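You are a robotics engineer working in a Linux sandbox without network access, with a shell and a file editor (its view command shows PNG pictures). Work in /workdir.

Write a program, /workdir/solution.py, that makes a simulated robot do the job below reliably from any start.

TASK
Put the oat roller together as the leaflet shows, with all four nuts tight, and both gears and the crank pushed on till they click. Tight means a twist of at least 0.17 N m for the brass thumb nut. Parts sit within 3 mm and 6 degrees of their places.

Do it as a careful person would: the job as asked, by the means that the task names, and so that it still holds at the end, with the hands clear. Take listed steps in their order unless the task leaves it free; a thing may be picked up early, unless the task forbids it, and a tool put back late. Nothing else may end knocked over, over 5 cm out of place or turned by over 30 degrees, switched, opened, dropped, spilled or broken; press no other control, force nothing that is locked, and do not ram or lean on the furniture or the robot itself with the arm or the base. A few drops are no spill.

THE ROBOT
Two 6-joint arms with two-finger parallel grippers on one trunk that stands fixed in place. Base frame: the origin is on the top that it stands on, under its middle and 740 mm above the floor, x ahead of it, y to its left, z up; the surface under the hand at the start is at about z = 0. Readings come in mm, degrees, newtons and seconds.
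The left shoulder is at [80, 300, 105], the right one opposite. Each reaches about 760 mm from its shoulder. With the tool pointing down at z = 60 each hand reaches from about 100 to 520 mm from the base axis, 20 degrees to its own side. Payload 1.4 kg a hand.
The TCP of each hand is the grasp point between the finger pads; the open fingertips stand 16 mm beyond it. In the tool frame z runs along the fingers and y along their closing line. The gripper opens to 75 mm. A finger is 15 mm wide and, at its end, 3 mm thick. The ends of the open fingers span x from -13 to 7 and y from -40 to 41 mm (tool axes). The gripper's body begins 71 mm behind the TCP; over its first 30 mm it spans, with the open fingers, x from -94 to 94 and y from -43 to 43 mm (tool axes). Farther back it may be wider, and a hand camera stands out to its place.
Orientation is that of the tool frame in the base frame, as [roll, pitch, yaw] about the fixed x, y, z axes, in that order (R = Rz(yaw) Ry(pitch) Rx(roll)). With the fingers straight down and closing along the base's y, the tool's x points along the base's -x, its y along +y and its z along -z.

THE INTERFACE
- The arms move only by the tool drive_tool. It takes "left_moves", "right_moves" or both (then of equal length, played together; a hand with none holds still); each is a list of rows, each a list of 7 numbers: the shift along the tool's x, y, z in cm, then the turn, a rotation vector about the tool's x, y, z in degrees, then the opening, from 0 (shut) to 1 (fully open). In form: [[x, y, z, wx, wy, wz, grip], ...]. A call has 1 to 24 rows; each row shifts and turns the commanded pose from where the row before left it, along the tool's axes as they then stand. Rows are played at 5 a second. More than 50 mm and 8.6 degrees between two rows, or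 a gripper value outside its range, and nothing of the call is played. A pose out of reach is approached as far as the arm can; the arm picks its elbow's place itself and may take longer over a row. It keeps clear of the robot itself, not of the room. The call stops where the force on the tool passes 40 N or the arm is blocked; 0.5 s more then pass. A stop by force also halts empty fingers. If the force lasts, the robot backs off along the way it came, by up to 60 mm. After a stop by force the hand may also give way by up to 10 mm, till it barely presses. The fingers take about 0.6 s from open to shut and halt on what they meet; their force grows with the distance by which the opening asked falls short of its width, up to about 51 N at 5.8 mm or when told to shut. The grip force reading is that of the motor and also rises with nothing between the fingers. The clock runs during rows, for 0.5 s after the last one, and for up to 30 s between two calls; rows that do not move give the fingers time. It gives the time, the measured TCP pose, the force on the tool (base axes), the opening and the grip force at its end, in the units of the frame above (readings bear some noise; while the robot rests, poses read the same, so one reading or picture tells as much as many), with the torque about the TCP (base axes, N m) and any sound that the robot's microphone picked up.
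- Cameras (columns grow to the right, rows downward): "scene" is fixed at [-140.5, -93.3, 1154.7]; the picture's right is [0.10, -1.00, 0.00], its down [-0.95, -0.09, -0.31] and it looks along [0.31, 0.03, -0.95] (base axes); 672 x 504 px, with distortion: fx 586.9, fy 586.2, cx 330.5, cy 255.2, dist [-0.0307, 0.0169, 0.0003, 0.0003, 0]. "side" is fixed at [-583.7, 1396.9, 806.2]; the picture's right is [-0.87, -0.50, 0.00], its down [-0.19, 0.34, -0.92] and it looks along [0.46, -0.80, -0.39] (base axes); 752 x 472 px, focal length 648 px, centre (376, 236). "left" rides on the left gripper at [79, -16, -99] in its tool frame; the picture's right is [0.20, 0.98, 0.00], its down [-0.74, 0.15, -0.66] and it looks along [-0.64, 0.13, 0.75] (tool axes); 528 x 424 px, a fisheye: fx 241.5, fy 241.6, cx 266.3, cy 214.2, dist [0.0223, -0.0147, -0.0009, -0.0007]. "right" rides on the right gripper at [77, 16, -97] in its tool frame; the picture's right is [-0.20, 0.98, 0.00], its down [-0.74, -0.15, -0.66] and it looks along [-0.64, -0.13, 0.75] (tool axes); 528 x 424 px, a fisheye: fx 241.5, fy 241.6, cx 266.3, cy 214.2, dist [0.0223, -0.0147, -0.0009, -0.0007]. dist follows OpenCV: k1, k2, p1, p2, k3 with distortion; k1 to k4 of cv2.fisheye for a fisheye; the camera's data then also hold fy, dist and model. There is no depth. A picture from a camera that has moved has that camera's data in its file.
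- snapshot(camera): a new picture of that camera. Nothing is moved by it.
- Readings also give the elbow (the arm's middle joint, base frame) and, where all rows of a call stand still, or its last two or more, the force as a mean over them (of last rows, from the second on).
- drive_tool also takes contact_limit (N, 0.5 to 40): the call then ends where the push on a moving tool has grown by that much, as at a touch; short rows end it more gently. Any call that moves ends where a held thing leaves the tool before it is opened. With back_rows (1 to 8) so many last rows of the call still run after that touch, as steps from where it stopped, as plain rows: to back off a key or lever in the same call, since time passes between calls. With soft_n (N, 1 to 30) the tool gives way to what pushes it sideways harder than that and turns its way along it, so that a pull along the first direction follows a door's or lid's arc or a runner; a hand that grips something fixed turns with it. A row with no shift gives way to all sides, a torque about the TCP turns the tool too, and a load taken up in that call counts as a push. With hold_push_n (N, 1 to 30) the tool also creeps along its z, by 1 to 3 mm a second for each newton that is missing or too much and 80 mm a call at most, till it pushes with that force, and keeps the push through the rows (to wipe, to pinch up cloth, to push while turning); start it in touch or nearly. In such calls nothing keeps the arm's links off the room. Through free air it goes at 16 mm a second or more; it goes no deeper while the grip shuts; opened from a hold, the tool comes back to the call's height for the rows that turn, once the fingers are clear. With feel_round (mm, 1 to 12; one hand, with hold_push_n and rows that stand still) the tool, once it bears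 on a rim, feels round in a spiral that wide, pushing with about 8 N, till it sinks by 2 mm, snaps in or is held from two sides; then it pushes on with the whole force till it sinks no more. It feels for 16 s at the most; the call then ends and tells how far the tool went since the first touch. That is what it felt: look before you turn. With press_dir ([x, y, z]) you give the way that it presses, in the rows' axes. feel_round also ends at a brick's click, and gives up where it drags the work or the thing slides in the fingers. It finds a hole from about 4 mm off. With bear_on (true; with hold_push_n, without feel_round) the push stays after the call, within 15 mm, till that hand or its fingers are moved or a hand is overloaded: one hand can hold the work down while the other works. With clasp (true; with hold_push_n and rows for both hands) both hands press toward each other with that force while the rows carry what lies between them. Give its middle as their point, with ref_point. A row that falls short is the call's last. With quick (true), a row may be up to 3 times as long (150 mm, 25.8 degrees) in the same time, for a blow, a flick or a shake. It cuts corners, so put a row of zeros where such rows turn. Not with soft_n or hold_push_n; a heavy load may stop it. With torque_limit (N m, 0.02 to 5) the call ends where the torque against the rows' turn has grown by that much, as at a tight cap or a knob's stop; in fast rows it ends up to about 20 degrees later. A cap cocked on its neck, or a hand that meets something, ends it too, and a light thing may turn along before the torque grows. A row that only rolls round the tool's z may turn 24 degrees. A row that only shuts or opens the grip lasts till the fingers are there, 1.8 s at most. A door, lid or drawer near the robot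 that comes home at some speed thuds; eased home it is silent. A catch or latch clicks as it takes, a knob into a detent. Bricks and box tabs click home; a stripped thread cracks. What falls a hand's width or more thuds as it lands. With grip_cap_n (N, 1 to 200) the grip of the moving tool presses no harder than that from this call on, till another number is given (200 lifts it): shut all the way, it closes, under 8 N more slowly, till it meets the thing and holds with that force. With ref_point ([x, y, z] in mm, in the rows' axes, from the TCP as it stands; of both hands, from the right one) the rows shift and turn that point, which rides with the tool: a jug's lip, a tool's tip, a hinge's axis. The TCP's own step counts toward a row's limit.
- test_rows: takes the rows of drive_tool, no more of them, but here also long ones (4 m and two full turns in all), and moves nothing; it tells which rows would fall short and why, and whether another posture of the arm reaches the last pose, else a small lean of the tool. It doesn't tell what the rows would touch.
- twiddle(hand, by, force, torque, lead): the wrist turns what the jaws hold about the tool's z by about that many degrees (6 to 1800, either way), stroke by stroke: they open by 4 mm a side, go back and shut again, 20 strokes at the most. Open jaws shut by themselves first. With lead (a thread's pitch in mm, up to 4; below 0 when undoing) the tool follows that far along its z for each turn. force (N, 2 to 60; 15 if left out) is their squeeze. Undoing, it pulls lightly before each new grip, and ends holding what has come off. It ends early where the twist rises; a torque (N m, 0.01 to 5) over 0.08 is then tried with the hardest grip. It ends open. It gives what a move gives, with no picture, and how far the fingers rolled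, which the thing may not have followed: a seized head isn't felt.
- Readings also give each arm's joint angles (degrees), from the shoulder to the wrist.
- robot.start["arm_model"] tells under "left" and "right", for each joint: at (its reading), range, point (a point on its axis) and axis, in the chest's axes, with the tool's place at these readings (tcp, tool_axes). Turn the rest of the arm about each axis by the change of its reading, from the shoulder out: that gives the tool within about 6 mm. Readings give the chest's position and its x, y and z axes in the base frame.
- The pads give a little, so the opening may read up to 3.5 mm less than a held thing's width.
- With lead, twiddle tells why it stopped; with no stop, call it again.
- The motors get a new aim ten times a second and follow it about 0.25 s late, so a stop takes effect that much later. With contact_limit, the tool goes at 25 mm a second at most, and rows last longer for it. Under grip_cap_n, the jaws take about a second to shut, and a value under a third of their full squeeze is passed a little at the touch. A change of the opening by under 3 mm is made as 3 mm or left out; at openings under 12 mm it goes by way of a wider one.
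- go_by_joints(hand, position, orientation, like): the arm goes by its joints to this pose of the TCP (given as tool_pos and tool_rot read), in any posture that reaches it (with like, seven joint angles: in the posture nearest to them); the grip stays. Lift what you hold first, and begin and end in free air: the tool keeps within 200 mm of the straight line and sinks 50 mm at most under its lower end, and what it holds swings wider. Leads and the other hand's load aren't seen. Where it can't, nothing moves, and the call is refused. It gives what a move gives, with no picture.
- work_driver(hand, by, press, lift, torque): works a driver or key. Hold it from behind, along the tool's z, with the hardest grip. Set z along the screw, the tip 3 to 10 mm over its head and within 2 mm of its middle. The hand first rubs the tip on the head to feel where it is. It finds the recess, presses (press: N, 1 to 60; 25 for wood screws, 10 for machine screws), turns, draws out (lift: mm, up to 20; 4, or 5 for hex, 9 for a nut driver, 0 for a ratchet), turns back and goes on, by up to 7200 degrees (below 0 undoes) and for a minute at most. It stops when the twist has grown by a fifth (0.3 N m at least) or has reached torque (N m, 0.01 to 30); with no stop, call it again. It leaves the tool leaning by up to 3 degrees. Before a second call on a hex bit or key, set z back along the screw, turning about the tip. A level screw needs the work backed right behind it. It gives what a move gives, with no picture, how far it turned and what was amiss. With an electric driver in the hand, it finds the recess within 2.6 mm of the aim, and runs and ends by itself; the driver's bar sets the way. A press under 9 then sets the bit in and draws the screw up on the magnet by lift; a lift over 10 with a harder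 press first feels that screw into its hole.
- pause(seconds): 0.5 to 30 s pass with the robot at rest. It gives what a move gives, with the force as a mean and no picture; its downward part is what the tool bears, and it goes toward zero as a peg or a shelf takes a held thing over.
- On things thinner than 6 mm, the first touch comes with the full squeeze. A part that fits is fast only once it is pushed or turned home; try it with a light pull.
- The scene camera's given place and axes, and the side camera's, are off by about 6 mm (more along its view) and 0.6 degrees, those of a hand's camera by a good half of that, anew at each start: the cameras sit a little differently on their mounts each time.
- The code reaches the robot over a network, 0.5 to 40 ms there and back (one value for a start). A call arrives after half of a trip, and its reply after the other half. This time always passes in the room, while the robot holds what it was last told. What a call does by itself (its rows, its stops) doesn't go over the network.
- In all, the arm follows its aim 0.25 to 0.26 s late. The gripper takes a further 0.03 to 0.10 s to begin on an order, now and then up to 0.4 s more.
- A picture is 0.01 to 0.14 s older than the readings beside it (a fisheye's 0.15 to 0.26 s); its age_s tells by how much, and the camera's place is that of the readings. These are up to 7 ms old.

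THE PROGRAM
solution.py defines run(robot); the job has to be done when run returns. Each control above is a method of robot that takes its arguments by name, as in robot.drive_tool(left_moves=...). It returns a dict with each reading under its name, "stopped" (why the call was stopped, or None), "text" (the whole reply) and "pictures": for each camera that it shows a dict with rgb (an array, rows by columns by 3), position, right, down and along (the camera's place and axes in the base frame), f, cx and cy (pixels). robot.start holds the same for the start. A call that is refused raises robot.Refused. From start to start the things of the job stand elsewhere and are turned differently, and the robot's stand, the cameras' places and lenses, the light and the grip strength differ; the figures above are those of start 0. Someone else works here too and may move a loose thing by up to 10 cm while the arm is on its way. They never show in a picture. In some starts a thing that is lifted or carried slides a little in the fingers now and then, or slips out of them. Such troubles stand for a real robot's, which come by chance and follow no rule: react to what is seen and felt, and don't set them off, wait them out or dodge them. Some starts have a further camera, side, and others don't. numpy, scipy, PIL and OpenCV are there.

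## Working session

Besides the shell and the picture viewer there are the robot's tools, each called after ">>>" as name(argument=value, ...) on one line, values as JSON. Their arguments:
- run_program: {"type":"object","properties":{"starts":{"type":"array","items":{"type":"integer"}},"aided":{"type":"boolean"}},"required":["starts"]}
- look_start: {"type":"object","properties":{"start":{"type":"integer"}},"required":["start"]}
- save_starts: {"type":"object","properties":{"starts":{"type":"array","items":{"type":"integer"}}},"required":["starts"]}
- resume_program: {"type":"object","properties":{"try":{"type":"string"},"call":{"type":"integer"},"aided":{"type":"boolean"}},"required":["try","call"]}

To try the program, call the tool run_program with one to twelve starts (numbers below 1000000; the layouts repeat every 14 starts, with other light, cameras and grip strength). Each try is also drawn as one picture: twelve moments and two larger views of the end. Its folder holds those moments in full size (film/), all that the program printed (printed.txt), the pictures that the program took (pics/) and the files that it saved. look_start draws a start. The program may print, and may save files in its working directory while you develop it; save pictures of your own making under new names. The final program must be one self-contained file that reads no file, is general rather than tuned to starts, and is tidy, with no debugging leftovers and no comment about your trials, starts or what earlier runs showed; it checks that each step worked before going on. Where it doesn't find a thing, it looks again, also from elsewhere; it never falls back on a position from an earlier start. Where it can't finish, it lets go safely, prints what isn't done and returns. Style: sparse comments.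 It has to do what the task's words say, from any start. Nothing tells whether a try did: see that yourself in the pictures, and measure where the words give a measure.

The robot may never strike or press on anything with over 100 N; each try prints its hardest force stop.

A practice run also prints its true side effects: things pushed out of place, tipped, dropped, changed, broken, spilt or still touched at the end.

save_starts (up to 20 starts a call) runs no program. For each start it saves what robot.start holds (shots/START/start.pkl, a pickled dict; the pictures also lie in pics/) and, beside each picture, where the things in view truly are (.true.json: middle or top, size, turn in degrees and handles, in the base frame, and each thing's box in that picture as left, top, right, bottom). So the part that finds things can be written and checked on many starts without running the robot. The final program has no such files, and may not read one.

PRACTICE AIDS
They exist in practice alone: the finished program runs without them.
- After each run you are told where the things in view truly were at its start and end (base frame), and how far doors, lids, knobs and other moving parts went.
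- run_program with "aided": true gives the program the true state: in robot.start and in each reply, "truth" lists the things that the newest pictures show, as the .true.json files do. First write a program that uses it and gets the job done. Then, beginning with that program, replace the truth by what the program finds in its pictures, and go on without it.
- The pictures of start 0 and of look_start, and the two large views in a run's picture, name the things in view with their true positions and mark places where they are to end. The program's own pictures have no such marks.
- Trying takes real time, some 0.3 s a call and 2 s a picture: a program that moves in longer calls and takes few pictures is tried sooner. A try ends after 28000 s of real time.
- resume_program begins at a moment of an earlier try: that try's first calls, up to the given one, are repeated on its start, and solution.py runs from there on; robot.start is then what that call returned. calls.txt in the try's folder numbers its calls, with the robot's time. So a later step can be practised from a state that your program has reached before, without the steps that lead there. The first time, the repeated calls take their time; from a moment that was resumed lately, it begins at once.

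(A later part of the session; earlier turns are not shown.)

```bash
cd /workdir && cat src/h_marm.py src/i_job.py
```

```text
# ---------------------------------------------------------------- moving an arm

UP = np.array([0.0, 0.0, 1.0])
STIFFNESS = np.array([300, 440, 400, 11, 14.5, 11]) * np.pi / 180


class Trouble(Exception):
    """A step did not work; it may be tried again."""


class Arm(ArmModel):
    """`aim` is the commanded pose as far as it is known, `target` the readings it should lead to."""

    def __init__(self, robot, world, side):
        super().__init__(world, side)
        self.robot, self.heard = robot, ''
        self.read(robot.start)
        self.target, self.aim, self.grip = self.q, self.chain.forward(self.q), self.opening
        self.push = None

    def read(self, reply):
        R = Rotation.from_euler('xyz', reply[self.side + '_tool_rot'], degrees=True).as_matrix()
        self.q = self.chain.inverse(pose(R, reply[self.side + '_tool_pos']))[0]
        self.opening, self.squeeze = reply[self.side + '_opening'], reply[self.side + '_finger_force']
        self.force = np.array(reply.get(self.side + '_mean force', reply[self.side + '_force']), float)
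        self.torque = np.array(reply[self.side + '_wrist_torque'], float)
        self.stopped = reply.get('stopped')
        self.heard += reply.get('text', '').lower()
        self.note(reply)  #D

    @property
    def held(self):
        return next((t for t in self.world.things if t.parent is self), None)

    def give(self, q, push=None):
        """How far the soft joints must be aimed beyond q to carry the load and put a (point, force) on it."""
        loads = [push] if push else []
        if self.held and self.load:
            loads.append((apply(self.held.rel, self.held.shape.middle), self.load * UP))
        return sum((self.chain.effort(q, *load) for load in loads), np.zeros(np.shape(q))) / STIFFNESS

    def resync(self):
        self.target, self.push = self.q, None
        self.aim = self.chain.forward(self.q + self.give(self.q))

    def play(self, aims, grips, **options):
        rows, stride = [], 3 if options.get('quick') else 1
        for B, grip in zip(aims, grips):
            d, a = gap(self.aim, B)
            count, A = int(max(d / 48, a / 8.3) / stride) + 1, self.aim
            for k in range(count):
                C = blend(A, B, (k + 1) / count)
                step, self.aim = twist_of(inv(self.aim) @ C), C
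                rows.append([*map(float, step[3:] / 10), *map(float, np.degrees(step[:3])), min(grip, 75) / 75])
        self.grip = grips[-1]
        calls = -(-len(rows) // 24)
        for k in range(calls):
            part = rows[k * len(rows) // calls:(k + 1) * len(rows) // calls]
            reply = self.robot.drive_tool(**{self.side + '_moves': part}, **options)
            self.read(reply)
            if self.stopped or 'out of reach' in reply['text']:
                self.stopped = self.stopped or 'out of reach'
                self.resync()
                return False
        return True

    def follow(self, way, pace=35, trust=0.5, push=None, grip=None, rest=2, **options):
        """Goes through joint waypoints; in free air, `trust` of the remaining error is learnt."""
        way = [self.target, *way]
        Q = np.vstack([np.linspace(a, b, int(np.abs(a - b).max()) + 2) for a, b in zip(way, way[1:])])
        share = np.linspace(0, 1, len(Q))[:, None]
        Q = Q + share * self.give(Q, push) + (1 - share) * self.give(Q, self.push)
        T = self.chain.forward(Q)
        turns = np.degrees(np.linalg.norm(log_rot(np.swapaxes(T[:-1, :3, :3], 1, 2) @ T[1:, :3, :3]), axis=1))
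        time = np.cumsum(np.r_[0, np.maximum(np.linalg.norm(np.diff(T[:, :3, 3], axis=0), axis=1) / pace,
                                             turns / (20 if options.get('quick') else min(7.5, pace / 2))) + 1e-9])
        count = int(time[-1] + 1 + 1.2 * (time[-1] > 1))
        speed = np.minimum(np.minimum(np.arange(count), np.arange(count)[::-1]) + 1, 2.0)
        at = np.cumsum(speed) / speed.sum() * time[-1]
        aims = self.chain.forward(np.stack([np.interp(at, time, joint) for joint in Q.T], -1))
        aims = [*aims, *[aims[-1]] * rest]
        self.target, self.push = way[-1], push
        if not self.play(aims, [self.grip if grip is None else grip] * len(aims), **options):
            return False
        self.aim = blend(self.aim, self.chain.forward(self.q + self.give(self.q, push)), trust)
        return True

    def line(self, T, pace=12, **options):
        A = self.tool_at(self.target)
        count = int(max(gap(A, T)) / 5) + 1
        Q, margin = self.joints_for(np.array([blend(A, T, (k + 1) / count) for k in range(count)]))
        if margin.min() < -3:
            raise Trouble('a pose is out of reach')
        return self.follow(np.clip(Q, Q_LOW - 1, Q_HIGH + 1), pace, **options)

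    def settle(self, T, point, free=UP, within=0.35):
        """Brings a point of the tool frame to where T has it; along `free` a larger error is let pass."""
        for _ in range(5):
            error = apply(self.pose, point) - apply(T, point)
            if np.linalg.norm(error - 0.65 * free * (error @ free)) < within and gap(self.pose, T)[1] < 0.5:
                break
            self.line(T, trust=0.6)
        log('settle', np.round(error, 2))  #D

    def travel(self, q, grip=None):
        self.grip = max(self.grip, grip or 0)
        way = Room(self).route(self.target, q)
        if way is None:
            raise Trouble('no clear way for the %s arm' % self.side)
        if not self.follow(way[1:], 32 if self.held else 42, grip=grip):
            raise Trouble('the %s arm was stopped on its way: %s' % (self.side, self.stopped))

    def fingers(self, opening, **options):
        return self.play([self.aim] * 2, [opening] * 2, **options)

    def look(self, things=None):
        self.view = View(self.robot.snapshot(camera=self.side)['pictures'][self.side])
        self.forget_play(np.exp(-np.abs(self.q - self.seen_at).max() / 15))
        self.seen_at = self.q
        before = self.camera  #D
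        tracks = self.world.observe(self, self.view, things, self.held is None and self.opening > 12)
        self.looks += any(t.thing.match > 0.38 for t in tracks if t.thing in self.world.things)
        self.drawn(tracks, before)  #D


# ---------------------------------------------------------------- carrying things

TIP = np.array([0.0, 0.0, 15.5])


class Place:
    """Where a thing is to go: it comes in against `out` and first meets its seat `entry` before the goal."""

    def __init__(self, goal, out=UP, entry=0.0, turns=None, push=0.0):
        self.goal, self.out, self.entry, self.turns, self.push = goal, out, entry, turns, push

    def at(self, distance, goal=None):
        return moved(self.goal if goal is None else goal, self.out * distance)

    def goals(self, kind):
        return self.goal @ (symmetries(kind) if self.turns is None else self.turns)

    def paths(self, G):
        return np.stack([G, self.at(self.entry / 2, G), G @ shift(z=-18), G @ shift(z=-36), self.at(self.entry + 16, G)], -3)


def pick_paths(G):
    return np.stack([G, G @ shift(z=-18), G @ shift(z=-42), moved(G, 22 * UP)], -3)


def slant(paths):
    """A cost for a tilted closing line; infinite where the hand would dip into the table."""
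    low = apply(paths[:, 0], hand_shape(20, 1.0).hull)[..., 2].min(-1)
    return np.where(low > -4, 0.6 * paths[:, 0, 2, 1] ** 2, np.inf)


def wrench(room, poses, force):
    """A cost for what a push with the fingertips asks of the soft wrist."""
    arm = room.arm
    torque = np.abs(arm.chain.effort(arm.joints_for(poses, False)[0], TIP, force)[..., 3:]).max(-1)
    return np.where(torque < 3 + room.slack / 5, torque ** 2 / 2, np.inf)


def touches(spot, out, toward, azimuths, leans, opening=0):
    """Tool poses whose foremost fingertip corner touches a spot on a face that looks along `out`."""
    side = unit(np.cross(toward, out))
    frame = pose(np.array([np.cross(side, -out), side, -out]).T, spot)
    G = frame @ rz(np.array(azimuths, float))[:, None, None] @ ry(np.array(leans, float))[:, None] @ rz(np.arange(0, 360, 15.0))
    G, tips = G.reshape(-1, 4, 4), hand_shape(opening).hull
    tips = apply(G, tips[tips[:, 2] > 15]) - spot
    weight = np.exp(-(tips @ out))[..., None]
    contact = (tips * weight).sum(1) / weight.sum(1)
    return moved(G, -contact + (contact @ out - (tips @ out).min(1))[:, None] * out)


class Choices:
    """What each grip would cost one arm at one end of a carry; the exact cost is worked out on demand."""

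    def __init__(self, room, grips, paths, spares, costs=0.0):
        self.room, self.grips, self.paths, self.spares, self.known = room, grips, paths, spares, {}
        self.costs = costs + slant(paths.reshape(-1, *paths.shape[2:])).reshape(paths.shape[:2])
        self.bound = (self.costs + strain(room.arm, paths, room.slack).max(-1)).min(1)

    def exact(self, i):
        """Cost, index of the path, and the room to leave beside each finger."""
        if i not in self.known:
            for k, spare in enumerate(self.spares):
                cost, j = self.room.best(self.paths[i], self.costs[i], self.grips[i].opening(spare))
                self.known[i] = cost + k, j, spare
                if j is not None:
                    break
        return self.known[i]

    def some(self, count):
        """Indices of workable grips, spread over the cheaper ones."""
        order = [i for i in np.argsort(self.bound + [g.cost for g in self.grips]) if self.bound[i] < np.inf]
        return list(islice((i for i in order if self.exact(i)[0] < np.inf), count))


def pick_choices(room, kind, T, grips):
    tools = np.array([g.tool for g in grips])[:, None]
    return Choices(room, grips, pick_paths(T @ symmetries(kind) @ tools), (6, 3))


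def place_choices(room, kind, place, grips):
    goals = place.goals(kind)
    G = goals @ np.array([g.tool for g in grips])[:, None]
    costs = wrench(room, G, -place.push * place.out) if place.push else 0.0
    return Choices(room, grips, place.paths(G), (3.5, 2), costs + 2 * (kind == 'crank') * (1 - goals[:, 2, 2]))


def cheapest(first, second):
    """The grip that serves both ends of a carry best: (cost, index)."""
    own = np.array([g.cost for g in first.grips])
    bound, found = own + first.bound + second.bound, (np.inf, None)
    for i in np.argsort(bound):
        if bound[i] >= found[0] - 0.3:
            break
        cost = own[i] + second.exact(i)[0]
        if cost + first.bound[i] < found[0] and cost + first.exact(i)[0] < found[0]:
            found = cost + first.exact(i)[0], i
    return found


class Hands:
    """Picking up and putting down."""

    def __init__(self, robot):
        self.robot, self.world = robot, World()
        self.arms = [Arm(robot, self.world, side) for side in ('left', 'right')]

    def park(self, arm, yaws=(-20, -50, 10, -80, 40)):
        for yaw in yaws:
            q = np.array([yaw, -28, 95, 55, 90, 0.0])
            if np.abs(arm.target - q).max() < 1 or Room(arm).ball_gaps(q[None]).min() > 15:
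                return arm.travel(q) if np.abs(arm.target - q).max() >= 1 else None

    def clear_for(self, arm):
        for other in self.arms:
            if other is not arm:
                self.park(other)

    def sight(self, arm, thing):
        arm.look()
        if (thing.match or 0) < 0.38:
            raise Trouble('the %s is not where it was' % thing.kind)

    def grasp(self, arm, thing, choices, i):
        _, j, spare = choices.exact(i)
        grip, turn = choices.grips[i], symmetries(thing.kind)[j]
        tool, centre = turn @ grip.tool, apply(turn, grip.centre)
        log('PICK', thing.kind, arm.side, np.round(thing.pose[:3, 3]), 'tool z', np.round((thing.pose @ tool)[:3, 2], 2), 'x', np.round((thing.pose @ tool)[:3, 0], 2), 'centre', grip.centre, 'cost', round(grip.cost, 2), round(choices.exact(i)[0], 2), spare)  #D
        self.clear_for(arm)
        arm.travel(arm.joints_for(thing.pose @ tool @ shift(z=-42))[0], grip.opening(spare))
        self.world.loosen(thing, spread((0, 0, 1), (1, 1, 0)), pose(thing.pose[:3, :3].T, thing.shape.middle))
        self.sight(arm, thing)
        arm.line(thing.pose @ tool @ shift(z=-18))
        self.sight(arm, thing)
        arm.line(thing.pose @ tool, 8)
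        arm.settle(thing.pose @ tool, apply(inv(tool), centre), within=0.6)
        arm.hold = Grip(tool, centre, grip.width, grip.cost)
        return spare

    def pick(self, arm, thing, choices, i):
        spare = self.grasp(arm, thing, choices, i)
        grip, tool, centre = arm.hold, arm.hold.tool, arm.hold.centre
        self.world.hand_over(thing, arm)
        arm.fingers(0)
        log('closed', arm.opening, 'for', grip.width, 'rel', np.round(twist_of(inv(tool) @ inv(thing.rel)) * [57.3, 57.3, 57.3, 1, 1, 1], 1))  #D
        if not grip.width - 4.5 < arm.opening < grip.width + 2.5 or arm.opening < 0.8:
            self.let_go(arm, grip.opening(spare), None)
            raise Trouble('the grip on the %s failed' % thing.kind)
        axes = pose(tool[:3, :3], centre)
        self.world.loosen(thing, spread((1.5, 0.5, 1.5), (0.4, 1.5, 0.4)), axes)
        self.world.pin(thing, inv(tool), spread((0.5, 20, 0.5), (20, 0.2, 20)), axes)
        arm.load = WEIGHT.get(thing.kind, 0.3)
        arm.line(moved(arm.pose, 22 * UP), 8, rest=2)
        self.check_hold(arm, 1.0)

    def check_hold(self, arm, slip):
        thing = arm.held
        self.world.loosen(thing, slip * spread((0.4, 1.5, 0.8), (1, 0.1, 1)), pose(arm.hold.tool[:3, :3], arm.hold.centre))
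        arm.look()
        log('in hand', np.round(twist_of(inv(arm.hold.tool) @ inv(thing.rel)) * [57.3, 57.3, 57.3, 1, 1, 1], 1), thing.match, 'F', arm.force, arm.torque)  #D

    def let_go(self, arm, opening, parent):
        thing = arm.held
        self.world.hand_over(thing, parent)
        arm.load = 0.0
        arm.target = arm.q
        arm.play([arm.chain.forward(arm.q)] * 3, [arm.grip, opening, opening])
        self.world.loosen(thing, spread(0.7, 0.7))
        arm.line(arm.pose @ shift(z=-36), 8)

    def carry(self, arm, place):
        """Brings the held thing to just before its place; returns the goal chosen and the room beside the fingers."""
        thing = arm.held
        grip = Grip(inv(thing.rel), arm.hold.centre, arm.hold.width, 0)
        cost, j, spare = place_choices(Room(arm, alone=True, slack=2.5), thing.kind, place, [grip]).exact(0)
        if j is None:
            raise Trouble('the %s cannot be put in place as it is held' % thing.kind)
        turn = inv(place.goal) @ place.goals(thing.kind)[j]
        log('CARRY', thing.kind, cost, 'tool z', np.round((place.goal @ turn @ grip.tool)[:3, 2], 2))  #D
        arm.travel(arm.joints_for(place.at(place.entry + 16) @ turn @ grip.tool)[0])
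        self.check_hold(arm, 1.5)
        return turn, spare

    def set_down(self, arm, T):
        thing, place = arm.held, Place(T)
        turn, spare = self.carry(arm, place)
        arm.line(place.at(-1.5) @ turn @ inv(thing.rel), 4, trust=0)
        self.let_go(arm, arm.hold.opening(spare), None)
        self.world.put_on_table(thing, T @ turn, 2, 3)
        arm.look()

    def insert(self, arm, locate, bite=5):
        """Feeds the held thing into the place that `locate` gives from what is known; True once it has entered."""
        thing = arm.held
        turn, spare = self.carry(arm, locate())
        for offset in ((0, 0), (0, 0), (1, 0), (-0.5, 0.9), (-0.5, -0.9), (0.9, 1.6), (-1.8, 0), (0.9, -1.6)):
            for _ in range(2):
                place = locate()
                T = place.at(place.entry + 3) @ turn @ inv(thing.rel)
                arm.line(T, 6)
                arm.look()
                place = locate()
                if gap(T @ thing.rel, place.at(place.entry + 3) @ turn)[0] < 1.5:
                    break
            side = unit(np.cross(place.out, (0.1, 1, 0.1)))
            aside = offset[0] * side + offset[1] * np.cross(place.out, side)
            T = moved(place.at(place.entry + 2.5), aside) @ turn @ inv(thing.rel)
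            arm.line(T)
            arm.settle(T, thing.rel[:3, 3], place.out)
            before = arm.force
            depth = min(bite, place.entry)
            arm.line(moved(T, -place.out * (2.5 + depth)), 1.5, trust=0, rest=2)
            left = (thing.pose[:3, 3] - place.goal[:3, 3]) @ place.out
            log('bite', offset, 'left', round(left, 1), 'of', place.entry, 'F', arm.force - before, arm.torque, 'off', np.round(twist_of(inv(place.goal @ turn) @ thing.pose) * [57.3, 57.3, 57.3, 1, 1, 1], 1))  #D
            if left < place.entry - depth + 1.8 and (arm.force - before) @ place.out < 5:
                return turn, spare
            arm.line(T, 3, trust=0)
        raise Trouble('the %s does not go in' % thing.kind)

    def slide(self, arm, place, turn, end=0.0, aside=0.0):
        """Slides the held thing on until it is `end` from its goal, freeing it where it catches; returns the way left."""
        thing = arm.held
        side = unit(np.cross(place.out, (0.1, 1, 0.1)))
        for k in range(6):
            def tool(distance):
                wander = 1.2 * min(k, 1) * rotvec(2.4 * k * place.out) @ side
                return moved(place.at(distance), aside + wander) @ turn @ inv(thing.rel)
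            if k:
                arm.line(tool(min(left + 2.5, place.entry - 2)), 3, trust=0)
            arm.line(tool(end - 1.5), 5, trust=0, contact_limit=6 + k)
            left = (thing.pose[:3, 3] - place.goal[:3, 3]) @ place.out
            log('slide', k, 'F', arm.force, arm.torque, 'off', self.off(thing, place, turn), arm.stopped)  #D
            if left < end + 1.6:
                break
        return left - end

    def off(self, thing, place, turn):  #D
        return np.round(twist_of(inv(place.goal @ turn) @ thing.pose) * [57.3, 57.3, 57.3, 1, 1, 1], 1)  #D

    def poke_choice(self, spot, out, force, opening=0):
        """The arm and tool pose best suited to press on a spot with the fingertips."""
        G = touches(spot, out, (0.1, 0.3, 1), range(0, 360, 30), (0, 12, 24, 36, 48), opening)
        paths = np.stack([moved(G, d * out) for d in (3, 14, 30)], 1)
        found = []
        for arm in self.arms:
            room = Room(arm, alone=True)
            cost, i = room.best(paths, wrench(room, G, -force * out) + 3 * (1 + G[:, :3, 2] @ out), opening)
            if i is not None:
                found.append((cost, arm, G[i]))
        if not found:
            raise Trouble('a spot to be pressed is out of reach')
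        return min(found, key=lambda f: f[0])[1:]

    def poke(self, thing, spot, out, force, opening=0):
        """Brings the fingertips just before a spot on a thing (in its frame); returns the arm and its pose on the thing."""
        arm, G = self.poke_choice(apply(thing.pose, spot), out, force, opening)
        tool = inv(thing.pose) @ G
        log('POKE', thing.kind, arm.side, np.round(G[:3, 2], 2))  #D
        self.clear_for(arm)
        arm.travel(arm.joints_for(moved(G, 30 * out))[0], opening)
        arm.look()
        arm.line(moved(thing.pose @ tool, 3 * out))
        return arm, tool
```

```bash
cd /workdir && cat src/j_kit.py src/k_haul.py
```

```text
# ---------------------------------------------------------------- the job

class Job(Hands):
    @property
    def base(self):
        return self.world.of('base')[0]

    def loose(self, kind):
        return [t for t in self.world.of(kind) if not t.fitted]

    def options(self, things, places):
        """Direct carries as (cost, arm, thing, pick choices, grip index, place index), cheapest first."""
        found = []
        for arm in self.arms:
            room = Room(arm, alone=True)
            grips = grips_of(things[0].kind)
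            picks = [pick_choices(room, t.kind, t.pose, grips) for t in things]
            for (thing, first), (k, place) in product(zip(things, picks), enumerate(places)):
                if first.bound.min() < np.inf:
                    cost, i = cheapest(first, place_choices(Room(arm, (thing,), alone=True), thing.kind, place, grips))
                    if i is not None:
                        found.append((cost, arm, thing, first, i, k))
        return sorted(found, key=lambda f: f[0])

    def free_spots(self, thing):
        """Middles of clear places on the table, which surely reaches as far as things stand on it."""
        stands = np.array([t.middle[:2] for t in self.world.things if not t.lost] + [(60, 300), (60, -300), (0, 0)])
        edges = ConvexHull(stands).equations
        grid = np.array(list(product(range(60, 640, 30), range(-660, 661, 30))), float)
        grid = grid[(grid @ edges[:, :2].T + edges[:, 2]).max(1) < -25]
        room = Room(self.arms[0], (thing,), alone=True)
        taken = cKDTree(np.vstack([room.points[:, :2], FIXED_BALLS[:3, :2]]))
        space = np.minimum(taken.query(grid)[0], np.linalg.norm(grid, axis=1) - 50) - thing.shape.radius
        return grid[space > 14], space[space > 14]

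    def relay(self, thing, places):
        """Sets a thing down where a hand can take it on to one of the places."""
        kind, grips = thing.kind, grips_of(thing.kind)
        spots, space = self.free_spots(thing)
        spin = rz(np.arange(0, 1 if kind in ROUND else 360, 20.0))
        lying = shift(*-thing.middle[:2]) @ thing.pose
        stops = (np.array([shift(*s) for s in spots])[:, None] @ spin @ lying).reshape(-1, 4, 4)
        cost = np.repeat(20 / np.minimum(space, 70), len(spin))
        legs = [[], []]
        for arm in self.arms:
            room = Room(arm, (thing,), alone=True)
            first = pick_choices(Room(arm, alone=True), kind, thing.pose, grips)
            legs[0] += [(arm, room, first, i, first.exact(i)[0]) for i in first.some(8)]
            for place in places:
                last = place_choices(room, kind, place, grips)
                legs[1] += [(arm, room, last, i, last.exact(i)[0]) for i in last.some(8)]
        log('relay', kind, [len(l) for l in legs], len(stops))  #D
        if not legs[0] or not legs[1]:
            raise Trouble('the %s cannot be %s' % (kind, 'put in place' if legs[0] else 'reached'))
        turns = symmetries(kind)[::3] if kind in ROUND else symmetries(kind)[:1] if kind in ROLLERS else symmetries(kind)
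        tables = []
        for leg in legs:
            table = []
            for arm, _, _, i, known in leg:
                G = stops[:, None] @ turns @ grips[i].tool
                table.append(known + grips[i].cost + np.maximum(strain(arm, G), strain(arm, G @ shift(z=-42))).min(1))
            tables.append(np.array(table))
        cost += tables[0].min(0) + tables[1].min(0)
        for s in np.argsort(cost)[:40]:
            if cost[s] == np.inf:
                break
            (arm, room, first, i, _), (taker, _, _, k, _) = (leg[t[:, s].argmin()] for leg, t in zip(legs, tables))
            then = Room(taker, (thing,), [(thing.shape, stops[s])], True)
            there = place_choices(room, kind, Place(stops[s]), [grips[i]]).exact(0)
            if there[1] is not None and pick_choices(then, kind, stops[s], [grips[k]]).exact(0)[1] is not None:
                self.pick(arm, thing, first, i)
                return self.set_down(arm, stops[s])
        raise Trouble('no place to set the %s down' % kind)

    def fetch(self, things, locators):
        """Gets one of the things into a hand that can put it in one of the places."""
        for _ in range(3):
            places = [locate() for locate in locators]
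            found = self.options(things, places)
            if found:
                _, arm, thing, first, i, k = found[0]
                self.pick(arm, thing, first, i)
                return arm, thing, k
            self.relay(min(things, key=lambda t: np.linalg.norm(t.middle - places[0].goal[:3, 3])), places)
        raise Trouble('the %s cannot be brought to its place' % things[0].kind)

    def seat(self, rel, entry, out=UP, **more):
        return lambda: Place(self.base.pose @ rel, self.base.pose[:3, :3] @ out, entry, **more)

    def drop_in(self, things, locators, play, bias=0.0, end=0.0):
        """Fits a part that only needs lowering into its place."""
        arm, thing, k = self.fetch(things, locators)
        turn, spare = self.insert(arm, locators[k])
        place = locators[k]()
        aside = bias * unit((place.goal[:3, 3] - self.base.middle) * [1, 1, 0])
        if thing.kind == 'frame':
            self.slide(arm, place, turn, 4)
            arm.line(moved(place.at(2), aside) @ turn @ inv(thing.rel), 3, trust=0)
        self.slide(arm, place, turn, end, aside)
        self.let_go(arm, arm.hold.opening(spare), self.base)
        self.confirm(arm, thing, inv(self.base.pose) @ place.goal @ turn, play)
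        return k

    def confirm(self, arm, thing, goal, play):
        self.world.pin(thing, goal, play)
        arm.look()
        log('SEATED', thing.kind, thing.match, np.round(twist_of(inv(goal) @ thing.rel) * [57.3, 57.3, 57.3, 1, 1, 1], 1))  #D
        thing.fitted = True

    def each(self, kind, locators, play, bias=0.0, end=0.0):
        locators = list(locators)
        while locators:
            locators.pop(self.drop_in(self.loose(kind), locators, play, bias, end))

    def frames(self):
        self.each('frame', [self.seat(rz(a) @ shift(STUD_X, 0, PLATE), STUD_TOP - PLATE) for a in (0, 180)], spread((0.1, 0.1, 0.8), (0.8, 0.6, 0.1)), 2.0)

    def box(self):
        self.each('box', [self.seat(shift(0, 0, PLATE), FRAME_TOP - PLATE)], spread((0.1, 0.1, 1), (1, 1, 0.1)))

    def rollers(self):
        for kind, y in (('fluted roller', -ROLLER_Y), ('black roller', ROLLER_Y)):
            self.each(kind, [self.seat(shift(0, y, SHAFT_Z), 21)], spread((50, 0.2, 0.5), (0.7, 0.5, 0.2)))

    def bars(self):
        self.each('bar', [self.seat(shift(a * STUD_X, 0, FRAME_TOP), STUD_TOP - FRAME_TOP) for a in (-1, 1)], spread((0.2, 0.2, 0.7), (0.5, 0.5, 0.1)), 0.7, 5.5)

    def hopper(self):
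        self.each('hopper', [self.seat(shift(0, 0, BAR_TOP), 11)], spread((0.2, 0.2, 1), (0.8, 0.8, 0.2)))

    def lid(self):
        hopper = self.world.of('hopper')[0]
        self.each('lid', [lambda: Place(hopper.pose @ shift(z=70), UP, 6)], spread((0.2, 0.2, 1.5), (1.2, 1.2, 0.2)))

    def sweep(self, arm, nut):
        """The longest clear arc of tool poses round a nut, in the tightening direction."""
        room, found = Room(arm, (nut,), alone=True), [(-9, None)]
        axis = shift(*nut.pose[:2, 3], BAR_TOP + 12.5)
        for lean in (-45, -35, -25, -15, 0):
            G = axis @ rz(-np.arange(0, 360, 10.0)) @ DOWN @ ry(lean) @ shift(z=-10)
            Q, margin = arm.joints_for(G, False)
            clear = [m > 5 and room.crowding(T[None], 34) < 1 for T, m in zip(G, margin)]
            for i in np.flatnonzero(clear):
                arc = [i]
                for k in np.arange(i + 1, i + 19) % 36:
                    if not clear[k] or np.abs(Q[k] - Q[arc[-1]]).max() > 22:
                        break
                    arc.append(k)
                arc = arc[:len(arc) - 1 + len(arc) % 2]
                found.append((len(arc) + min(margin[arc].min(), 20) / 20 + lean / 100, G[arc]))
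        return max(found, key=lambda f: f[0])

    def run_down(self, arm, arc, degrees):
        """Spins a nut with quick, light strokes."""
        aims = list(arm.chain.forward(arm.joints_for(arc[::2])[0]))
        for _ in range(40):
            count = min(len(aims), int(degrees / 20) + 1)
            if count < 3:
                break
            here = int(np.argmin([gap(arm.aim, A)[1] for A in aims]))
            back = [arm.aim] + aims[here::-1][1:] + aims[:1]
            done = arm.play(back + aims[:count], [34] * len(back) + [20] * count, quick=True)
            degrees -= 20 * (count - 1 if done else np.argmin([gap(arm.aim, A)[1] for A in aims]))
        arm.resync()

    def twist(self, arm, nut):
        return arm.torque[2] + np.cross(arm.pose[:3, 3] - nut.pose[:3, 3], arm.force)[2] / 1000

    def tighten(self, arm, nut, arc):
        """Turns a nut on with the hardest grip until it resists well beyond the twist asked for."""
        Q = arm.joints_for(arc)[0]
        for _ in range(14):
            here = int(np.abs(Q - arm.q).sum(1).argmin())
            arm.fingers(34)
            arm.follow(Q[here::-1], trust=0, rest=1, quick=True)
            arm.fingers(0)
            arm.follow(Q[1:], trust=0, rest=0, torque_limit=0.22)
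            log('tighten', arm.stopped, self.twist(arm, nut), arm.opening, arm.force, int(np.abs(Q - arm.q).sum(1).argmin()))  #D
            if arm.stopped or self.twist(arm, nut) > 0.18:
                T = arm.pose
                for extra in (4, 9, 14):
                    arm.line(shift(*nut.pose[:3, 3]) @ rz(-extra) @ shift(*-nut.pose[:3, 3]) @ T, trust=0, rest=0)
                    log('  more', extra, self.twist(arm, nut), arm.opening, arm.force)  #D
                    if self.twist(arm, nut) > 0.33:
                        return True
        return False

    def nut(self, locators):
        arm, nut, k = self.fetch(self.loose('nut'), locators)
        turn, spare = self.insert(arm, locators[k], 4.5)
        place = locators[k]()
        self.slide(arm, place, turn, 6)
        self.let_go(arm, arm.hold.opening(spare), self.base)
        self.confirm(arm, nut, inv(self.base.pose) @ place.at(6) @ turn, spread((0.5, 0.5, 50), (0.2, 0.2, 0.6)))
        _, arc, arm = max(((*self.sweep(a, nut), a) for a in self.arms), key=lambda f: f[0] + 3 * (f[2] is arm))
        log('arc', arm.side, len(arc), arc[0][:3, 2])  #D
        self.clear_for(arm)
        start = int(np.argmin([gap(arm.pose, G)[1] for G in arc[::2]])) * 2
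        arm.travel(arm.joints_for(arc[start] @ shift(z=-30))[0], 34)
        arm.look()
        arc = moved(arc, np.r_[nut.pose[:2, 3] - apply(arc[0], (0, 0, 10))[:2], 0])
        arm.line(arc[start])
        self.run_down(arm, arc, 1960)
        if not self.tighten(arm, nut, arc):
            raise Trouble('a nut does not get tight')
        arm.resync()
        arm.fingers(34)
        arm.line(arm.pose @ shift(z=-36))
        self.world.put(nut, inv(self.base.pose) @ place.goal, self.base, spread((0.2, 0.2, 0.01), (0.2, 0.2, 1)))
        self.confirm(arm, nut, nut.rel, spread(5, 5))
        return k

    def nuts(self):
        locators = [self.seat(shift(*at, BAR_TOP), STUD_TOP - BAR_TOP) for at in STUDS]
        while locators:
            locators.pop(self.nut(locators))

    def shaft(self, kind, y, x, end, **more):
        roller = self.world.of('fluted roller' if y < 0 else 'black roller')[0]

        def locate():
            on_base = inv(self.base.pose) @ roller.pose
            along = unit(on_base[:3, 0] * [1, 1, 0])
            T = self.base.pose @ shift(*on_base[:3, 3]) @ rz(np.degrees(np.arctan2(along[1], along[0]))) @ shift(x)
            return Place(T if kind == 'crank' else T @ ry(90), T[:3, 0], end - x, **more)
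        return locate

    def gear(self, kind, y, end):
        locate = self.shaft(kind, y, 48, end, push=16)
        arm, thing, _ = self.fetch(self.loose(kind), [locate])
        turn, spare = self.insert(arm, locate)
        place, arm.heard = locate(), ''
        T = place.goal @ turn @ inv(thing.rel)
        arm.line(T, 3, trust=0, contact_limit=8)
        log('on', 'F', arm.force, arm.torque, 'off', self.off(thing, place, turn))  #D
        for force in (6, 12, 18, 24, 30):
            arm.line(T, 3, trust=0, push=(thing.rel[:3, 3], -force * place.out), rest=3)
            log('push', force, 'F', arm.force, arm.torque, 'off', self.off(thing, place, turn), 'click' in arm.heard)  #D
            if 'click' in arm.heard:
                break
        arm.line(T, 3, trust=0)
        self.let_go(arm, arm.hold.opening(spare), self.base)
        self.confirm(arm, thing, inv(self.base.pose) @ place.goal @ turn, spread((0.5, 0.5, 50), (0.5, 0.5, 3)))

    def gears(self):
        self.gear('white gear', ROLLER_Y, 60)
        self.gear('brass gear', -ROLLER_Y, 74)

    def crank(self):
        locate = self.shaft('crank', -ROLLER_Y, 61, 74, turns=rx(np.arange(-105, 106, 15.0)))
        arm, thing, _ = self.fetch(self.loose('crank'), [locate])
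        turn, spare = self.insert(arm, locate)
        place, arm.heard = locate(), ''
        arm.line(place.at(-2) @ turn @ inv(thing.rel), 3, trust=0)
        log('on', 'F', arm.force, arm.torque, 'off', self.off(thing, place, turn))  #D
        self.let_go(arm, arm.hold.opening(spare), self.base)
        show_truth(self, 'crank')  #D
        self.world.put(thing, inv(self.base.pose) @ place.goal, self.base, spread((10, 1, 1), (4, 0.5, 0.5)))
        arm.look()
        log('crank', thing.match, self.off(thing, place, np.eye(4)))  #D
        arm, tool = self.poke(thing, (17, 0, 0), place.out, 16)
        T = locate().goal @ tool
        for force in (6, 12, 18, 24, 30):
            arm.line(T, 3, trust=0, push=(TIP, -force * place.out), rest=3)
            log('push', force, 'F', arm.force, arm.torque, 'off', apply(inv(locate().goal), apply(arm.pose, TIP)), 'click' in arm.heard)  #D
            if 'click' in arm.heard:
                break
        arm.line(moved(T, 30 * place.out))
        self.world.loosen(thing, spread((5, 0, 0), (3, 0, 0)))
        self.confirm(arm, thing, inv(self.base.pose) @ place.goal, spread((10, 1, 1), (4, 0.5, 0.5)))


def trail(state, stud, step, pieces=4):
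    """How the base (x, y, yaw in radians) swings behind a stud that is drawn along a straight step."""
    states = []
    for _ in range(pieces):
        c, s = np.cos(state[..., 2]), np.sin(state[..., 2])
        lever = np.stack([c * stud[..., 0] - s * stud[..., 1], s * stud[..., 0] + c * stud[..., 1]], -1)
        swing = (unit(lever)[..., 0] * step[..., 1] - unit(lever)[..., 1] * step[..., 0]) / pieces / SWING
        c, s = np.cos(swing), np.sin(swing)
        turned = np.stack([c * lever[..., 0] - s * lever[..., 1], s * lever[..., 0] + c * lever[..., 1]], -1)
        state = np.concatenate([state[..., :2] + lever + step / pieces - turned, (state[..., 2] + swing)[..., None]], -1)
        states.append(state)
    return np.stack(states, -2)


SWING = 170.0
RING = rz(np.arange(0, 360, 20.0))[:, :3, 0]
PRESS_SPOTS = {'white gear': 10 * RING + (0, 0, 12), 'brass gear': 9 * RING + (0, 0, 12), 'lid': 32 * RING + (0, 0, 10.8),
               'crank': [(x, side * 11, z) for x, z in ((8, 0), (30, -55), (50, -55)) for side in (-1, 1)],
               'nut': 6 * RING + (0, 0, 15), 'bar': [(0, -26, 10), (0, 26, 10)]}


def flat_pose(state):
    return moved(rz(np.degrees(state[..., 2])), state * [1, 1, 0])


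def flat_state(T):
    return np.r_[T[:2, 3], np.radians(yaw_of(T))]


def haul_choice(self, stud, step):
    base = self.base
    end = flat_pose(trail(flat_state(base.pose), stud, step)[-1])
    grips = [g for g in grips_of('base') if np.allclose(g.centre[:2], stud)]
    force = np.r_[7 * unit(step), 20]
    found = []
    for arm in self.arms:
        ends = []
        for T in (base.pose, end):
            room = Room(arm, (base,), [(base.shape, T)], True)
            G = T @ np.array([g.tool for g in grips])[:, None]
            ends.append(Choices(room, grips, pick_paths(G), (6, 4), wrench(room, G, force / 2)))
        cost, i = cheapest(*ends)
        if i is not None:
            found.append((cost, arm, ends[0], i))
    return min(found, key=lambda f: f[0], default=None)


def haul(self, stud, step):
    base = self.base
    _, arm, choices, i = haul_choice(self, stud, step)
    spare = self.grasp(arm, base, choices, i)
    arm.fingers(0)
    point, start, tool = apply(inv(arm.hold.tool), arm.hold.centre), flat_state(base.pose), inv(base.pose) @ arm.pose
    height, lift = apply(arm.pose, point)[2], 16
    for _ in range(6):
        push = point, np.r_[5 * unit(step), lift]
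        arm.line(moved(base.pose @ tool, 4 * UP), 3, trust=0, push=push)
        log('lift', lift, arm.opening, apply(arm.pose, point) - apply(base.pose @ tool, point), arm.force, arm.torque, round(gap(arm.pose, base.pose @ tool)[1], 1))  #D
        if apply(arm.pose, point)[2] > height + 3:
            break
        lift += 4
    way = moved(flat_pose(trail(start, stud, step)) @ tool, 4 * UP)
    arm.follow(arm.joints_for(way)[0], 7, trust=0, push=push)
    log('hauled', arm.opening, apply(arm.pose, point) - apply(way[-1], point), arm.force, arm.torque, round(gap(arm.pose, way[-1])[1], 1))  #D
    reached = apply(arm.pose, point)[:2] - apply(base.pose @ tool, point)[:2]
    T = flat_pose(trail(start, stud, reached)[-1])
    arm.line(T @ tool, 3, trust=0)
    self.world.put(base, T, None, spread((0.05, 0.05, 2 + np.linalg.norm(step) / 20), (2, 2, 0.1)), shift(*stud))
    arm.fingers(arm.hold.opening(spare))
    arm.resync()
    arm.line(arm.pose @ shift(z=-42), 8)
    arm.look()
    log('after', flat_state(T) * [1, 1, 57.3], flat_state(base.pose) * [1, 1, 57.3], base.match, 'from', start * [1, 1, 57.3], 'stud', stud, 'step', reached)  #D


def draw_choice(self, thing, skip=()):
    found = []
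    for arm in self.arms:
        inward = unit((arm.chain.foot - thing.middle) * [1, 1, 0])
        far = np.linalg.norm((arm.chain.foot - thing.middle)[:2])
        if far > 850:
            continue
        room = Room(arm, skip, alone=True)
        spots = apply(thing.pose, PRESS_SPOTS[thing.kind])
        spots = spots[spots[:, 2] > spots[:, 2].max() - 3]
        for spot in spots[np.argsort(-spots @ inward)[:2]]:
            G = touches(spot, UP, -inward, (-12, 0, 12), range(40, 76, 3))
            G = G[apply(G, hand_shape(0, arm.chain.sign).hull)[..., 2].min(-1) > 2]
            for length in (far - 600, 60):
                paths = np.stack([moved(G, 2.5 * UP), moved(G, 20 * UP), moved(G, 2.5 * UP + length * inward)], 1)
                cost, i = room.best(paths, np.zeros(len(G)), 0, 200)
                if i is not None:
                    found.append((cost, arm, G[i], spot, length * inward))
                    break
    return min(found, key=lambda f: f[0], default=None)


def draw_in(self, thing, force=4):
    _, arm, G, spot, step = draw_choice(self, thing)
    tool, point = inv(thing.pose) @ G, apply(inv(G), spot)
    log('DRAW', thing.kind, np.round(thing.pose[:3, 3]), np.round(G[:3, :3].T, 2).tolist(), apply(inv(thing.pose), spot), step)  #D
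    self.clear_for(arm)
    arm.travel(arm.joints_for(moved(G, 25 * UP + 40 * unit(step)))[0], 0)
    arm.look()
    arm.line(moved(thing.pose @ tool, 14 * UP))
    self.sight(arm, thing)
    G = thing.pose @ tool
    arm.line(moved(G, 3 * UP), 5)
    log('over', apply(arm.pose, point) - apply(G, point), arm.force, arm.q, arm.stopped)  #D
    arm.line(G, 3, trust=0, push=(point, -force * UP))
    log('pressed', apply(arm.pose, point) - apply(G, point), arm.force, arm.stopped)  #D
    arm.line(moved(G, step), 8, trust=0, push=(point, -force * UP))
    log('drawn', apply(arm.pose, point) - apply(G, point), arm.force, arm.stopped)  #D
    arm.line(moved(G, step + 20 * UP), 8, trust=0)
    self.world.put_on_table(thing, moved(thing.pose, step), 6, 10)
    arm.look()
    log('after', thing.pose[:3, 3], thing.match)  #D
```

```bash
cd /workdir && cat src/z_dev.py truthpose.py mock.py fd.py fs.py sv.py e.py ed.py
```

```text
import pickle, time, os, traceback
np.set_printoptions(suppress=True, linewidth=250, precision=2)
LOG = None
T0 = time.time()


def log(*a):
    global LOG
    LOG = LOG or open('log.txt', 'w')
    print('%d %.0f' % (Counter.n, time.time() - T0), *a, file=LOG, flush=True)


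class Counter:
    n, pics, truth = 0, 0, {}

    def __init__(self, robot):
        self.robot, self.start, self.Refused = robot, robot.start, robot.Refused

    def __getattr__(self, name):
        def call(**kw):
            r = getattr(self.robot, name)(**kw)
            Counter.n += 1
            Counter.last = r
            return r
        return call


def note(self, reply):
    odd = [l for l in reply.get('text', '').split('\n') if l and not l.startswith(('left_', 'right_', 'chest', 'clock', 'picture', 'stops so far')) and 'joints allow' not in l]
    if odd and 'pictures' in reply and not reply['pictures']: log('   !', odd)


def drawn(self, tracks, before):
    log('  look', self.side, 'pic%d' % Counter.n, np.round(gap(before, self.camera), 1), ' '.join('%s%.0f' % (getattr(t.thing, 'kind', 'F')[:3], t.quality * 100) for t in tracks))
    os.makedirs('ov', exist_ok=True)
    im = cv2.resize((255 * (self.view.rgb[..., ::-1] / 255) ** 0.7).astype(np.uint8), None, fx=2, fy=2, interpolation=cv2.INTER_CUBIC)
    for t in tracks:
        for p in t.uv: im[int(np.clip(2 * p[1] + 1, 0, 847)), int(np.clip(2 * p[0] + 1, 0, 1055))] = (0, 255, 0) if t.quality > 0.38 else (0, 0, 255)
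    cv2.imwrite('ov/%d.jpg' % Counter.n, im, [1, 92])


Arm.note, Arm.drawn = note, drawn


class Saver(pickle.Pickler):
    def persistent_id(self, o):
        if isinstance(o, Counter): return 'robot'
        if isinstance(o, View): return 'none'
        if isinstance(o, type) and globals().get(o.__name__) is o and o.__module__ == Job.__module__: return 'class ' + o.__name__
        if isinstance(o, Shape): return 'shape ' + next(k for k in list(COUNT) + list(ROLLERS) if shape_of(k) is o)


class Loader(pickle.Unpickler):
    def persistent_load(self, k):
        return self.robot if k == 'robot' else None if k == 'none' else globals()[k[6:]] if k.startswith('class') else shape_of(k[6:])


def checkpoint(job, name):
    log('CHECKPOINT', name, 'call', Counter.n)
    with open('ck_%s.pkl' % name, 'wb') as f: Saver(f).dump((job, Counter.n))


def restore(path, robot):
    l = Loader(open(path, 'rb')); l.robot = robot
    job, Counter.n = l.load()
    return job


def aided_start(job, robot):
    things = {(t['name'], tuple(t['centre'])): t for t in robot.start['truth']}
    for i in range(14):
        known = {(t['name'], tuple(t['centre'])): t for f in glob.glob('/workdir/shots/%d/pics/*.true.json' % i) + glob.glob('/workdir/shots/%d/pics/*.true.json' % (i + 14)) for t in json.load(open(f))['things']}
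        if len(set(known) & set(things)) > 5: things.update(known); break
    if os.path.exists('/workdir/more/%d.json' % i): things.update({(t['name'], tuple(t['centre'])): t for t in json.load(open('/workdir/more/%d.json' % i))})
    rng = np.random.default_rng(0)
    for k, T in true_world(list(things.values())):
        t = Thing(job.world, k, T); job.world.things.append(t); job.world.put_on_table(t, moved(T, np.r_[rng.normal(size=2) * 1.5, 0]), 2, 2)
    log('things', len(job.world.things))


import glob, json


def truth_fix(job, kind):
    r = job.robot.snapshot(camera='scene')
    for k, T in true_world(r['truth']):
        if k == kind and T[2, 3] < 30:
            t = min(job.loose(k), key=lambda t: gap(t.pose, T)[0])
            if 10 < gap(t.pose, T)[0] < 130: log('TRUTH FIX', k, T[:3, 3]); job.world.put_on_table(t, T, 2, 2)


def show_truth(job, *names):
    r = job.robot.snapshot(camera='scene'); B = inv([T for k, T in true_world(r['truth']) if k == 'base'][0])
    log('TRUTH base', inv(B)[:2, 3], round(yaw_of(inv(B))), *['%s%s%d' % (KIND[t['name']][:3], np.round(apply(B, t['centre']), 1), t['yaw']) for t in r['truth'] if KIND.get(t['name']) in names and np.abs(apply(B, t['centre'])[:2]).max() < 110])


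def dev_step(job, step):
    for _ in range(3):
        try:
            getattr(job, step)(); break
        except Trouble as e:
            log('TROUBLE', e)
            if 'not where' not in str(e): raise
            for a in job.arms: job.park(a)
            truth_fix(job, str(e)[4:].split(' is')[0])
    checkpoint(job, step)
KIND={'oat roller base':'base','side frame':'frame','bearing bar':'bar','fluted roller':'fluted roller','black roller':'black roller','oat hopper':'hopper','hopper lid':'lid','flake box':'box','brass gear':'brass gear','white gear':'white gear','roller crank':'crank','brass thumb nut':'nut'}
def true_pose(t):
    k=KIND[t['name']]; x,y,z=t['centre']; a=t['yaw']
    if k=='frame': return shift(x,y,0)@rz(a)@shift(-7)
    if k=='box': return shift(x,y,0)@rz(a)@shift(0,10.5)
    if k=='fluted roller': return shift(x,y,25.5)@rz(a+90)@shift(-14)
    if k=='black roller': return shift(x,y,25.5)@rz(a+90)@shift(-7)
    if k=='crank': return shift(x,y,11)@rz(a-90)@rx(90)@shift(-30.5,0,27.5)
    return shift(x,y,0)@rz(a)
def true_world(tr):
    W=[(KIND[t['name']],true_pose(t)) for t in tr if t['name'] in KIND]; d=dict(W)
    if 'fluted roller' in d and 'black roller' in d:
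        c=(d['fluted roller'][:3,3]+d['black roller'][:3,3])/2; W.append(('cradle',pose(d['fluted roller'][:3,:3],[c[0],c[1],0])))
    return W
# kinematic stand-in for the robot: no pictures, perfect tracking; for debugging the planner
exec(open('dev.py').read())
import os; os.makedirs('/tmp/mock',exist_ok=True)
class Mock:
    class Refused(Exception): pass
    def __init__(s,st):
        s.start=st; s.T={k:T_of(st,k) for k in('left','right')}; s.g={k:75. for k in s.T}; s.job=None; s.rows=0
    def reply(s):
        r={'text':'','stopped':None,'pictures':{}}
        for k,T in s.T.items():
            r.update({k+'_tool_pos':T[:3,3].copy(),k+'_tool_rot':Rotation.from_matrix(T[:3,:3]).as_euler('xyz',degrees=True),k+'_opening':s.g[k],k+'_finger_force':0,k+'_force':[0,0,0],k+'_wrist_torque':[0,0,0.4]})
        return r
    def drive_tool(s,**kw):
        for k in s.T:
            for r in kw.get(k+'_moves',[]):
                m=3 if kw.get('quick') else 1; assert np.linalg.norm(r[:3])<=5*m and np.linalg.norm(r[3:6])<=8.6*m
                s.T[k]=nudge(s.T[k],np.r_[np.radians(r[3:6]),np.array(r[:3])*10]); s.g[k]=r[6]*75; s.rows+=1
                if r[6]==0: s.g[k]=s.width
        return s.reply()
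def fake_look(self,things=None):
    Counter.pics+=1
    for t in self.world.things: t.match=0.9
Arm.look=fake_look
STIFFNESS=STIFFNESS*1e4
_pick=Hands.pick
def pick(self,arm,thing,choices,i):
    self.robot.robot.width=choices.grips[i].width; return _pick(self,arm,thing,choices,i)
Hands.pick=pick
def log(*a):
    if a[0] not in('settle','closed','in hand','bite','down','slide','push','on','tighten','  more','SEATED'): print('%d %.1f'%(Counter.n,time.time()-T0),*a)
def show_truth(*a): pass
def mock_job(i,leaf):
    st=start(i); st['truth']=truth(i); robot=Counter(Mock(st)); job=Job(robot); aided_start(job,robot)
    job.world.things.append(Thing(job.world,'leaflet',leaf)); return job
if __name__=='__main__':
    job=mock_job(4,shift(621,77,0))
    for step in ('frames','box','rollers','bars'): getattr(job,step)()
    print(Counter.pics,job.robot.robot.rows)
# offline test of the finder on the saved surveys
exec(open('sv.py').read().split("def calibrated")[0])
ArmModel.grip=75
def errs(kind,T,TR):
    best=(999,999)
    for k,G in TR:
        if k==kind:
            sh=shape_of(k); d=np.linalg.norm(apply(T,sh.middle)-apply(G,sh.middle)); a=gap(T,G)[1]
            if k in ROUND: a=0
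            if k in('base','bar','lid','hopper'): a=min(a,180-a)
            best=min(best,(d,a))
    return best
def survey(n,verbose=True):
    S=pickle.load(open('runs/021_start%d/shots.pkl'%n,'rb')); W=World(); arms=[ArmModel(W,s) for s in('left','right')]; eye=FixedEye(W,S[0]['pic']); TR=layout_truth(n); shots=[]; L=[]
    Chart.tried=lambda s,k,c,e,m,T:L.append((k,c,e,*errs(k,T,TR),m,*T[:2,3],yaw_of(T)))
    def shoot(s):
        for a,q,o in zip(arms,s['q'],s['opening']): a.q,a.opening=q,o
        e=eye if s['cam']=='scene' else arms[s['cam']=='right']; shots.append(Shot(W,e,s['pic'])); return e
    def report(tag):
        print(n,tag,'%.0fs'%(time.time()-t0),' '.join('%s:%s'%(t.kind[:3],'--' if t.lost else '%d,%d,%d'%(*t.pose[:2,3],yaw_of(t.pose)) if t.kind=='leaflet' else '%.0f/%.0f'%errs(t.kind,t.pose,TR)) for t in W.things),flush=True)
    t0=time.time(); shoot(S[0]); shoot(S[1]); Chart(W,shots,EVERYWHERE).find(W.things,0.9); report('scene'); L1=L[:]; L.clear()
    for s in S[2:]:
        if s['cam']=='scene': continue
        e=shoot(s)
        for _ in range(1 if e.settled else 2):
            e.forget_play(0); tr=W.observe(e,shots[-1].view,None,True); e.looks+=sum(t.quality>0.5 for t in tr)>2
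    for t in W.things: t.lost=True
    t0=time.time(); Chart(W,shots,EVERYWHERE).find(W.things,0.75); report('all  ')
    return W,shots,L1,L
if __name__=='__main__':
    out={}
    for n in map(int,sys.argv[1:]):
        W,shots,L1,L=survey(n); out[n]=(L1,L,[(t.kind,t.pose,t.lost) for t in W.things]); pickle.dump(out[n],open('/tmp/fd%d.pkl'%n,'wb'))
import pickle,numpy as np,sys,glob
for which in (0,1):
  print('scene' if which==0 else 'all')
  D={}
  for f in sorted(glob.glob('/tmp/fd*.pkl')):
    L=pickle.load(open(f,'rb'))[which]
    for k in dict.fromkeys(l[0] for l in L):
        R=[l for l in L if l[0]==k]; ok=[l for l in R if l[3]<25 and l[4]<8]; bad=[l for l in R if l not in ok]
        fm=lambda l:'%d+%d+%d'%(l[1]*100,l[2]*100,l[5]*100)
        key=lambda l:-0.4*l[1]-l[2]-0.6*l[5]
        D.setdefault(k,[]).append('%s|%s'%(','.join(map(fm,sorted(ok,key=key)[:1])),','.join(fm(l)+('f' if l[3]<30 else '') for l in sorted(bad,key=key)[:1])))
  for k,v in D.items(): print('%-10s'%k,*['%-18s'%x for x in v])
# offline survey data: calibrated views with truth
exec(open('dev.py').read())
def layout_truth(n):
    T={(t['name'],tuple(t['centre'])):t for t in truth(n%14)+truth(n%14+14)}
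    f='more/%d.json'%(n%14)
    if os.path.exists(f): T.update({(t['name'],tuple(t['centre'])):t for t in json.load(open(f))})
    return true_world(list(T.values()))
def calibrated(n):
    S=pickle.load(open('runs/021_start%d/shots.pkl'%n,'rb')); W=World(); arms=[ArmModel(W,s) for s in('left','right')]; eye=FixedEye(W,S[0]['pic'])
    for k,T in layout_truth(n):
        t=Thing(W,k,T); W.things.append(t); W.put_on_table(t,T,0.7,0.7)
    out=[]
    for s in [S[1]]+S[1:]:
        for a,q,o in zip(arms,s['q'],s['opening']): a.q,a.opening,a.sight=q,o,800
        e=eye if s['cam']=='scene' else arms[s['cam']=='right']; v=View(s['pic'])
        for _ in range(1 if e is eye or e.settled else 2):
            tr=W.observe(e,v)
            if e is not eye: e.looks+=any(t.quality>0.38 for t in tr); e.forget_play(0)
        I=inv(e.camera); samples=[]
        for t in W.things:
            if (t.match or 0)>0.3:
                P,paint=t.shape.skin; Z=I@t.pose; ok=~t.shape.hides(inv(Z)[:3,3],P,-0.4); Pc=apply(Z,P); uv=v.lens.project(Pc); ok&=v.inside(Pc,uv)
                for shape,B,sw in W.blockers(e,t):
                    J=inv(B); ok[ok]=~shape.hides(J[:3,3],apply(J,Pc[ok]),sw+1)
                samples.append((t.kind,uv[ok],paint[ok]))
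        out.append(dict(cam=s['cam'],pic=s['pic'],C=e.camera,samples=samples,q={t.kind:round(t.match,2) for t in W.things if t.match is not None}))
    return out[1:]
if __name__=='__main__':
    A={}
    for n in [28,29,30,33,34,35,36,37,38,39,40,41]:
        A[n]=calibrated(n); print(n,[(o['cam'][0],len(o['q']),round(np.mean(list(o['q'].values()) or [0]),2)) for o in A[n]],flush=True)
    pickle.dump(A,open('/tmp/cal.pkl','wb')); print(A[41][0]['q'],A[41][6]['q'])
def run(robot):
    robot=Counter(robot); shots=[]
    try:
        job=Job(robot)
        def snap(cam):
            r=robot.snapshot(camera=cam); shots.append(dict(cam=cam,pic=r['pictures'][cam],q=[a.q.copy() for a in job.arms],opening=[a.opening for a in job.arms],truth=r.get('truth')))
        shots.append(dict(cam='scene',pic=robot.start['pictures']['scene'],q=[a.q.copy() for a in job.arms],opening=[a.opening for a in job.arms],truth=robot.start.get('truth')))
        for a in job.arms: a.follow([np.array([a.q[0],-20,70,80,90,a.q[5]])],42)
        for a in job.arms: a.travel(np.array([-75,-20,70,80,90,0.]))
        snap('scene')
        for a in job.arms:
            for q in ([-50,-15,75,82,60,110],[5,-15,75,82,60,110],[60,-15,75,82,60,110])+(([5,15,45,82,60,110],) if a.side=='right' else ()):
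                a.travel(np.array(q,float)); snap(a.side)
                if q[0]==60: snap('scene')
            a.travel(np.array([-75,-20,70,80,90,0.]))
    except Exception: log(traceback.format_exc())
    pickle.dump(shots,open('shots.pkl','wb')); log('end')
def sub(f,a,b):
    f='/workdir/src/'+f if '/' not in f else f
    s=open(f).read(); assert s.count(a)==1,(f,s.count(a),a); open(f,'w').write(s.replace(a,b))
def between(f,a,b,new):
    f='/workdir/src/'+f if '/' not in f else f
    s=open(f).read(); assert s.count(a)==1,(f,s.count(a),a); i=s.index(a); j=s.index(b,i) if b else len(s); open(f,'w').write(s[:i]+new+s[j:])
```

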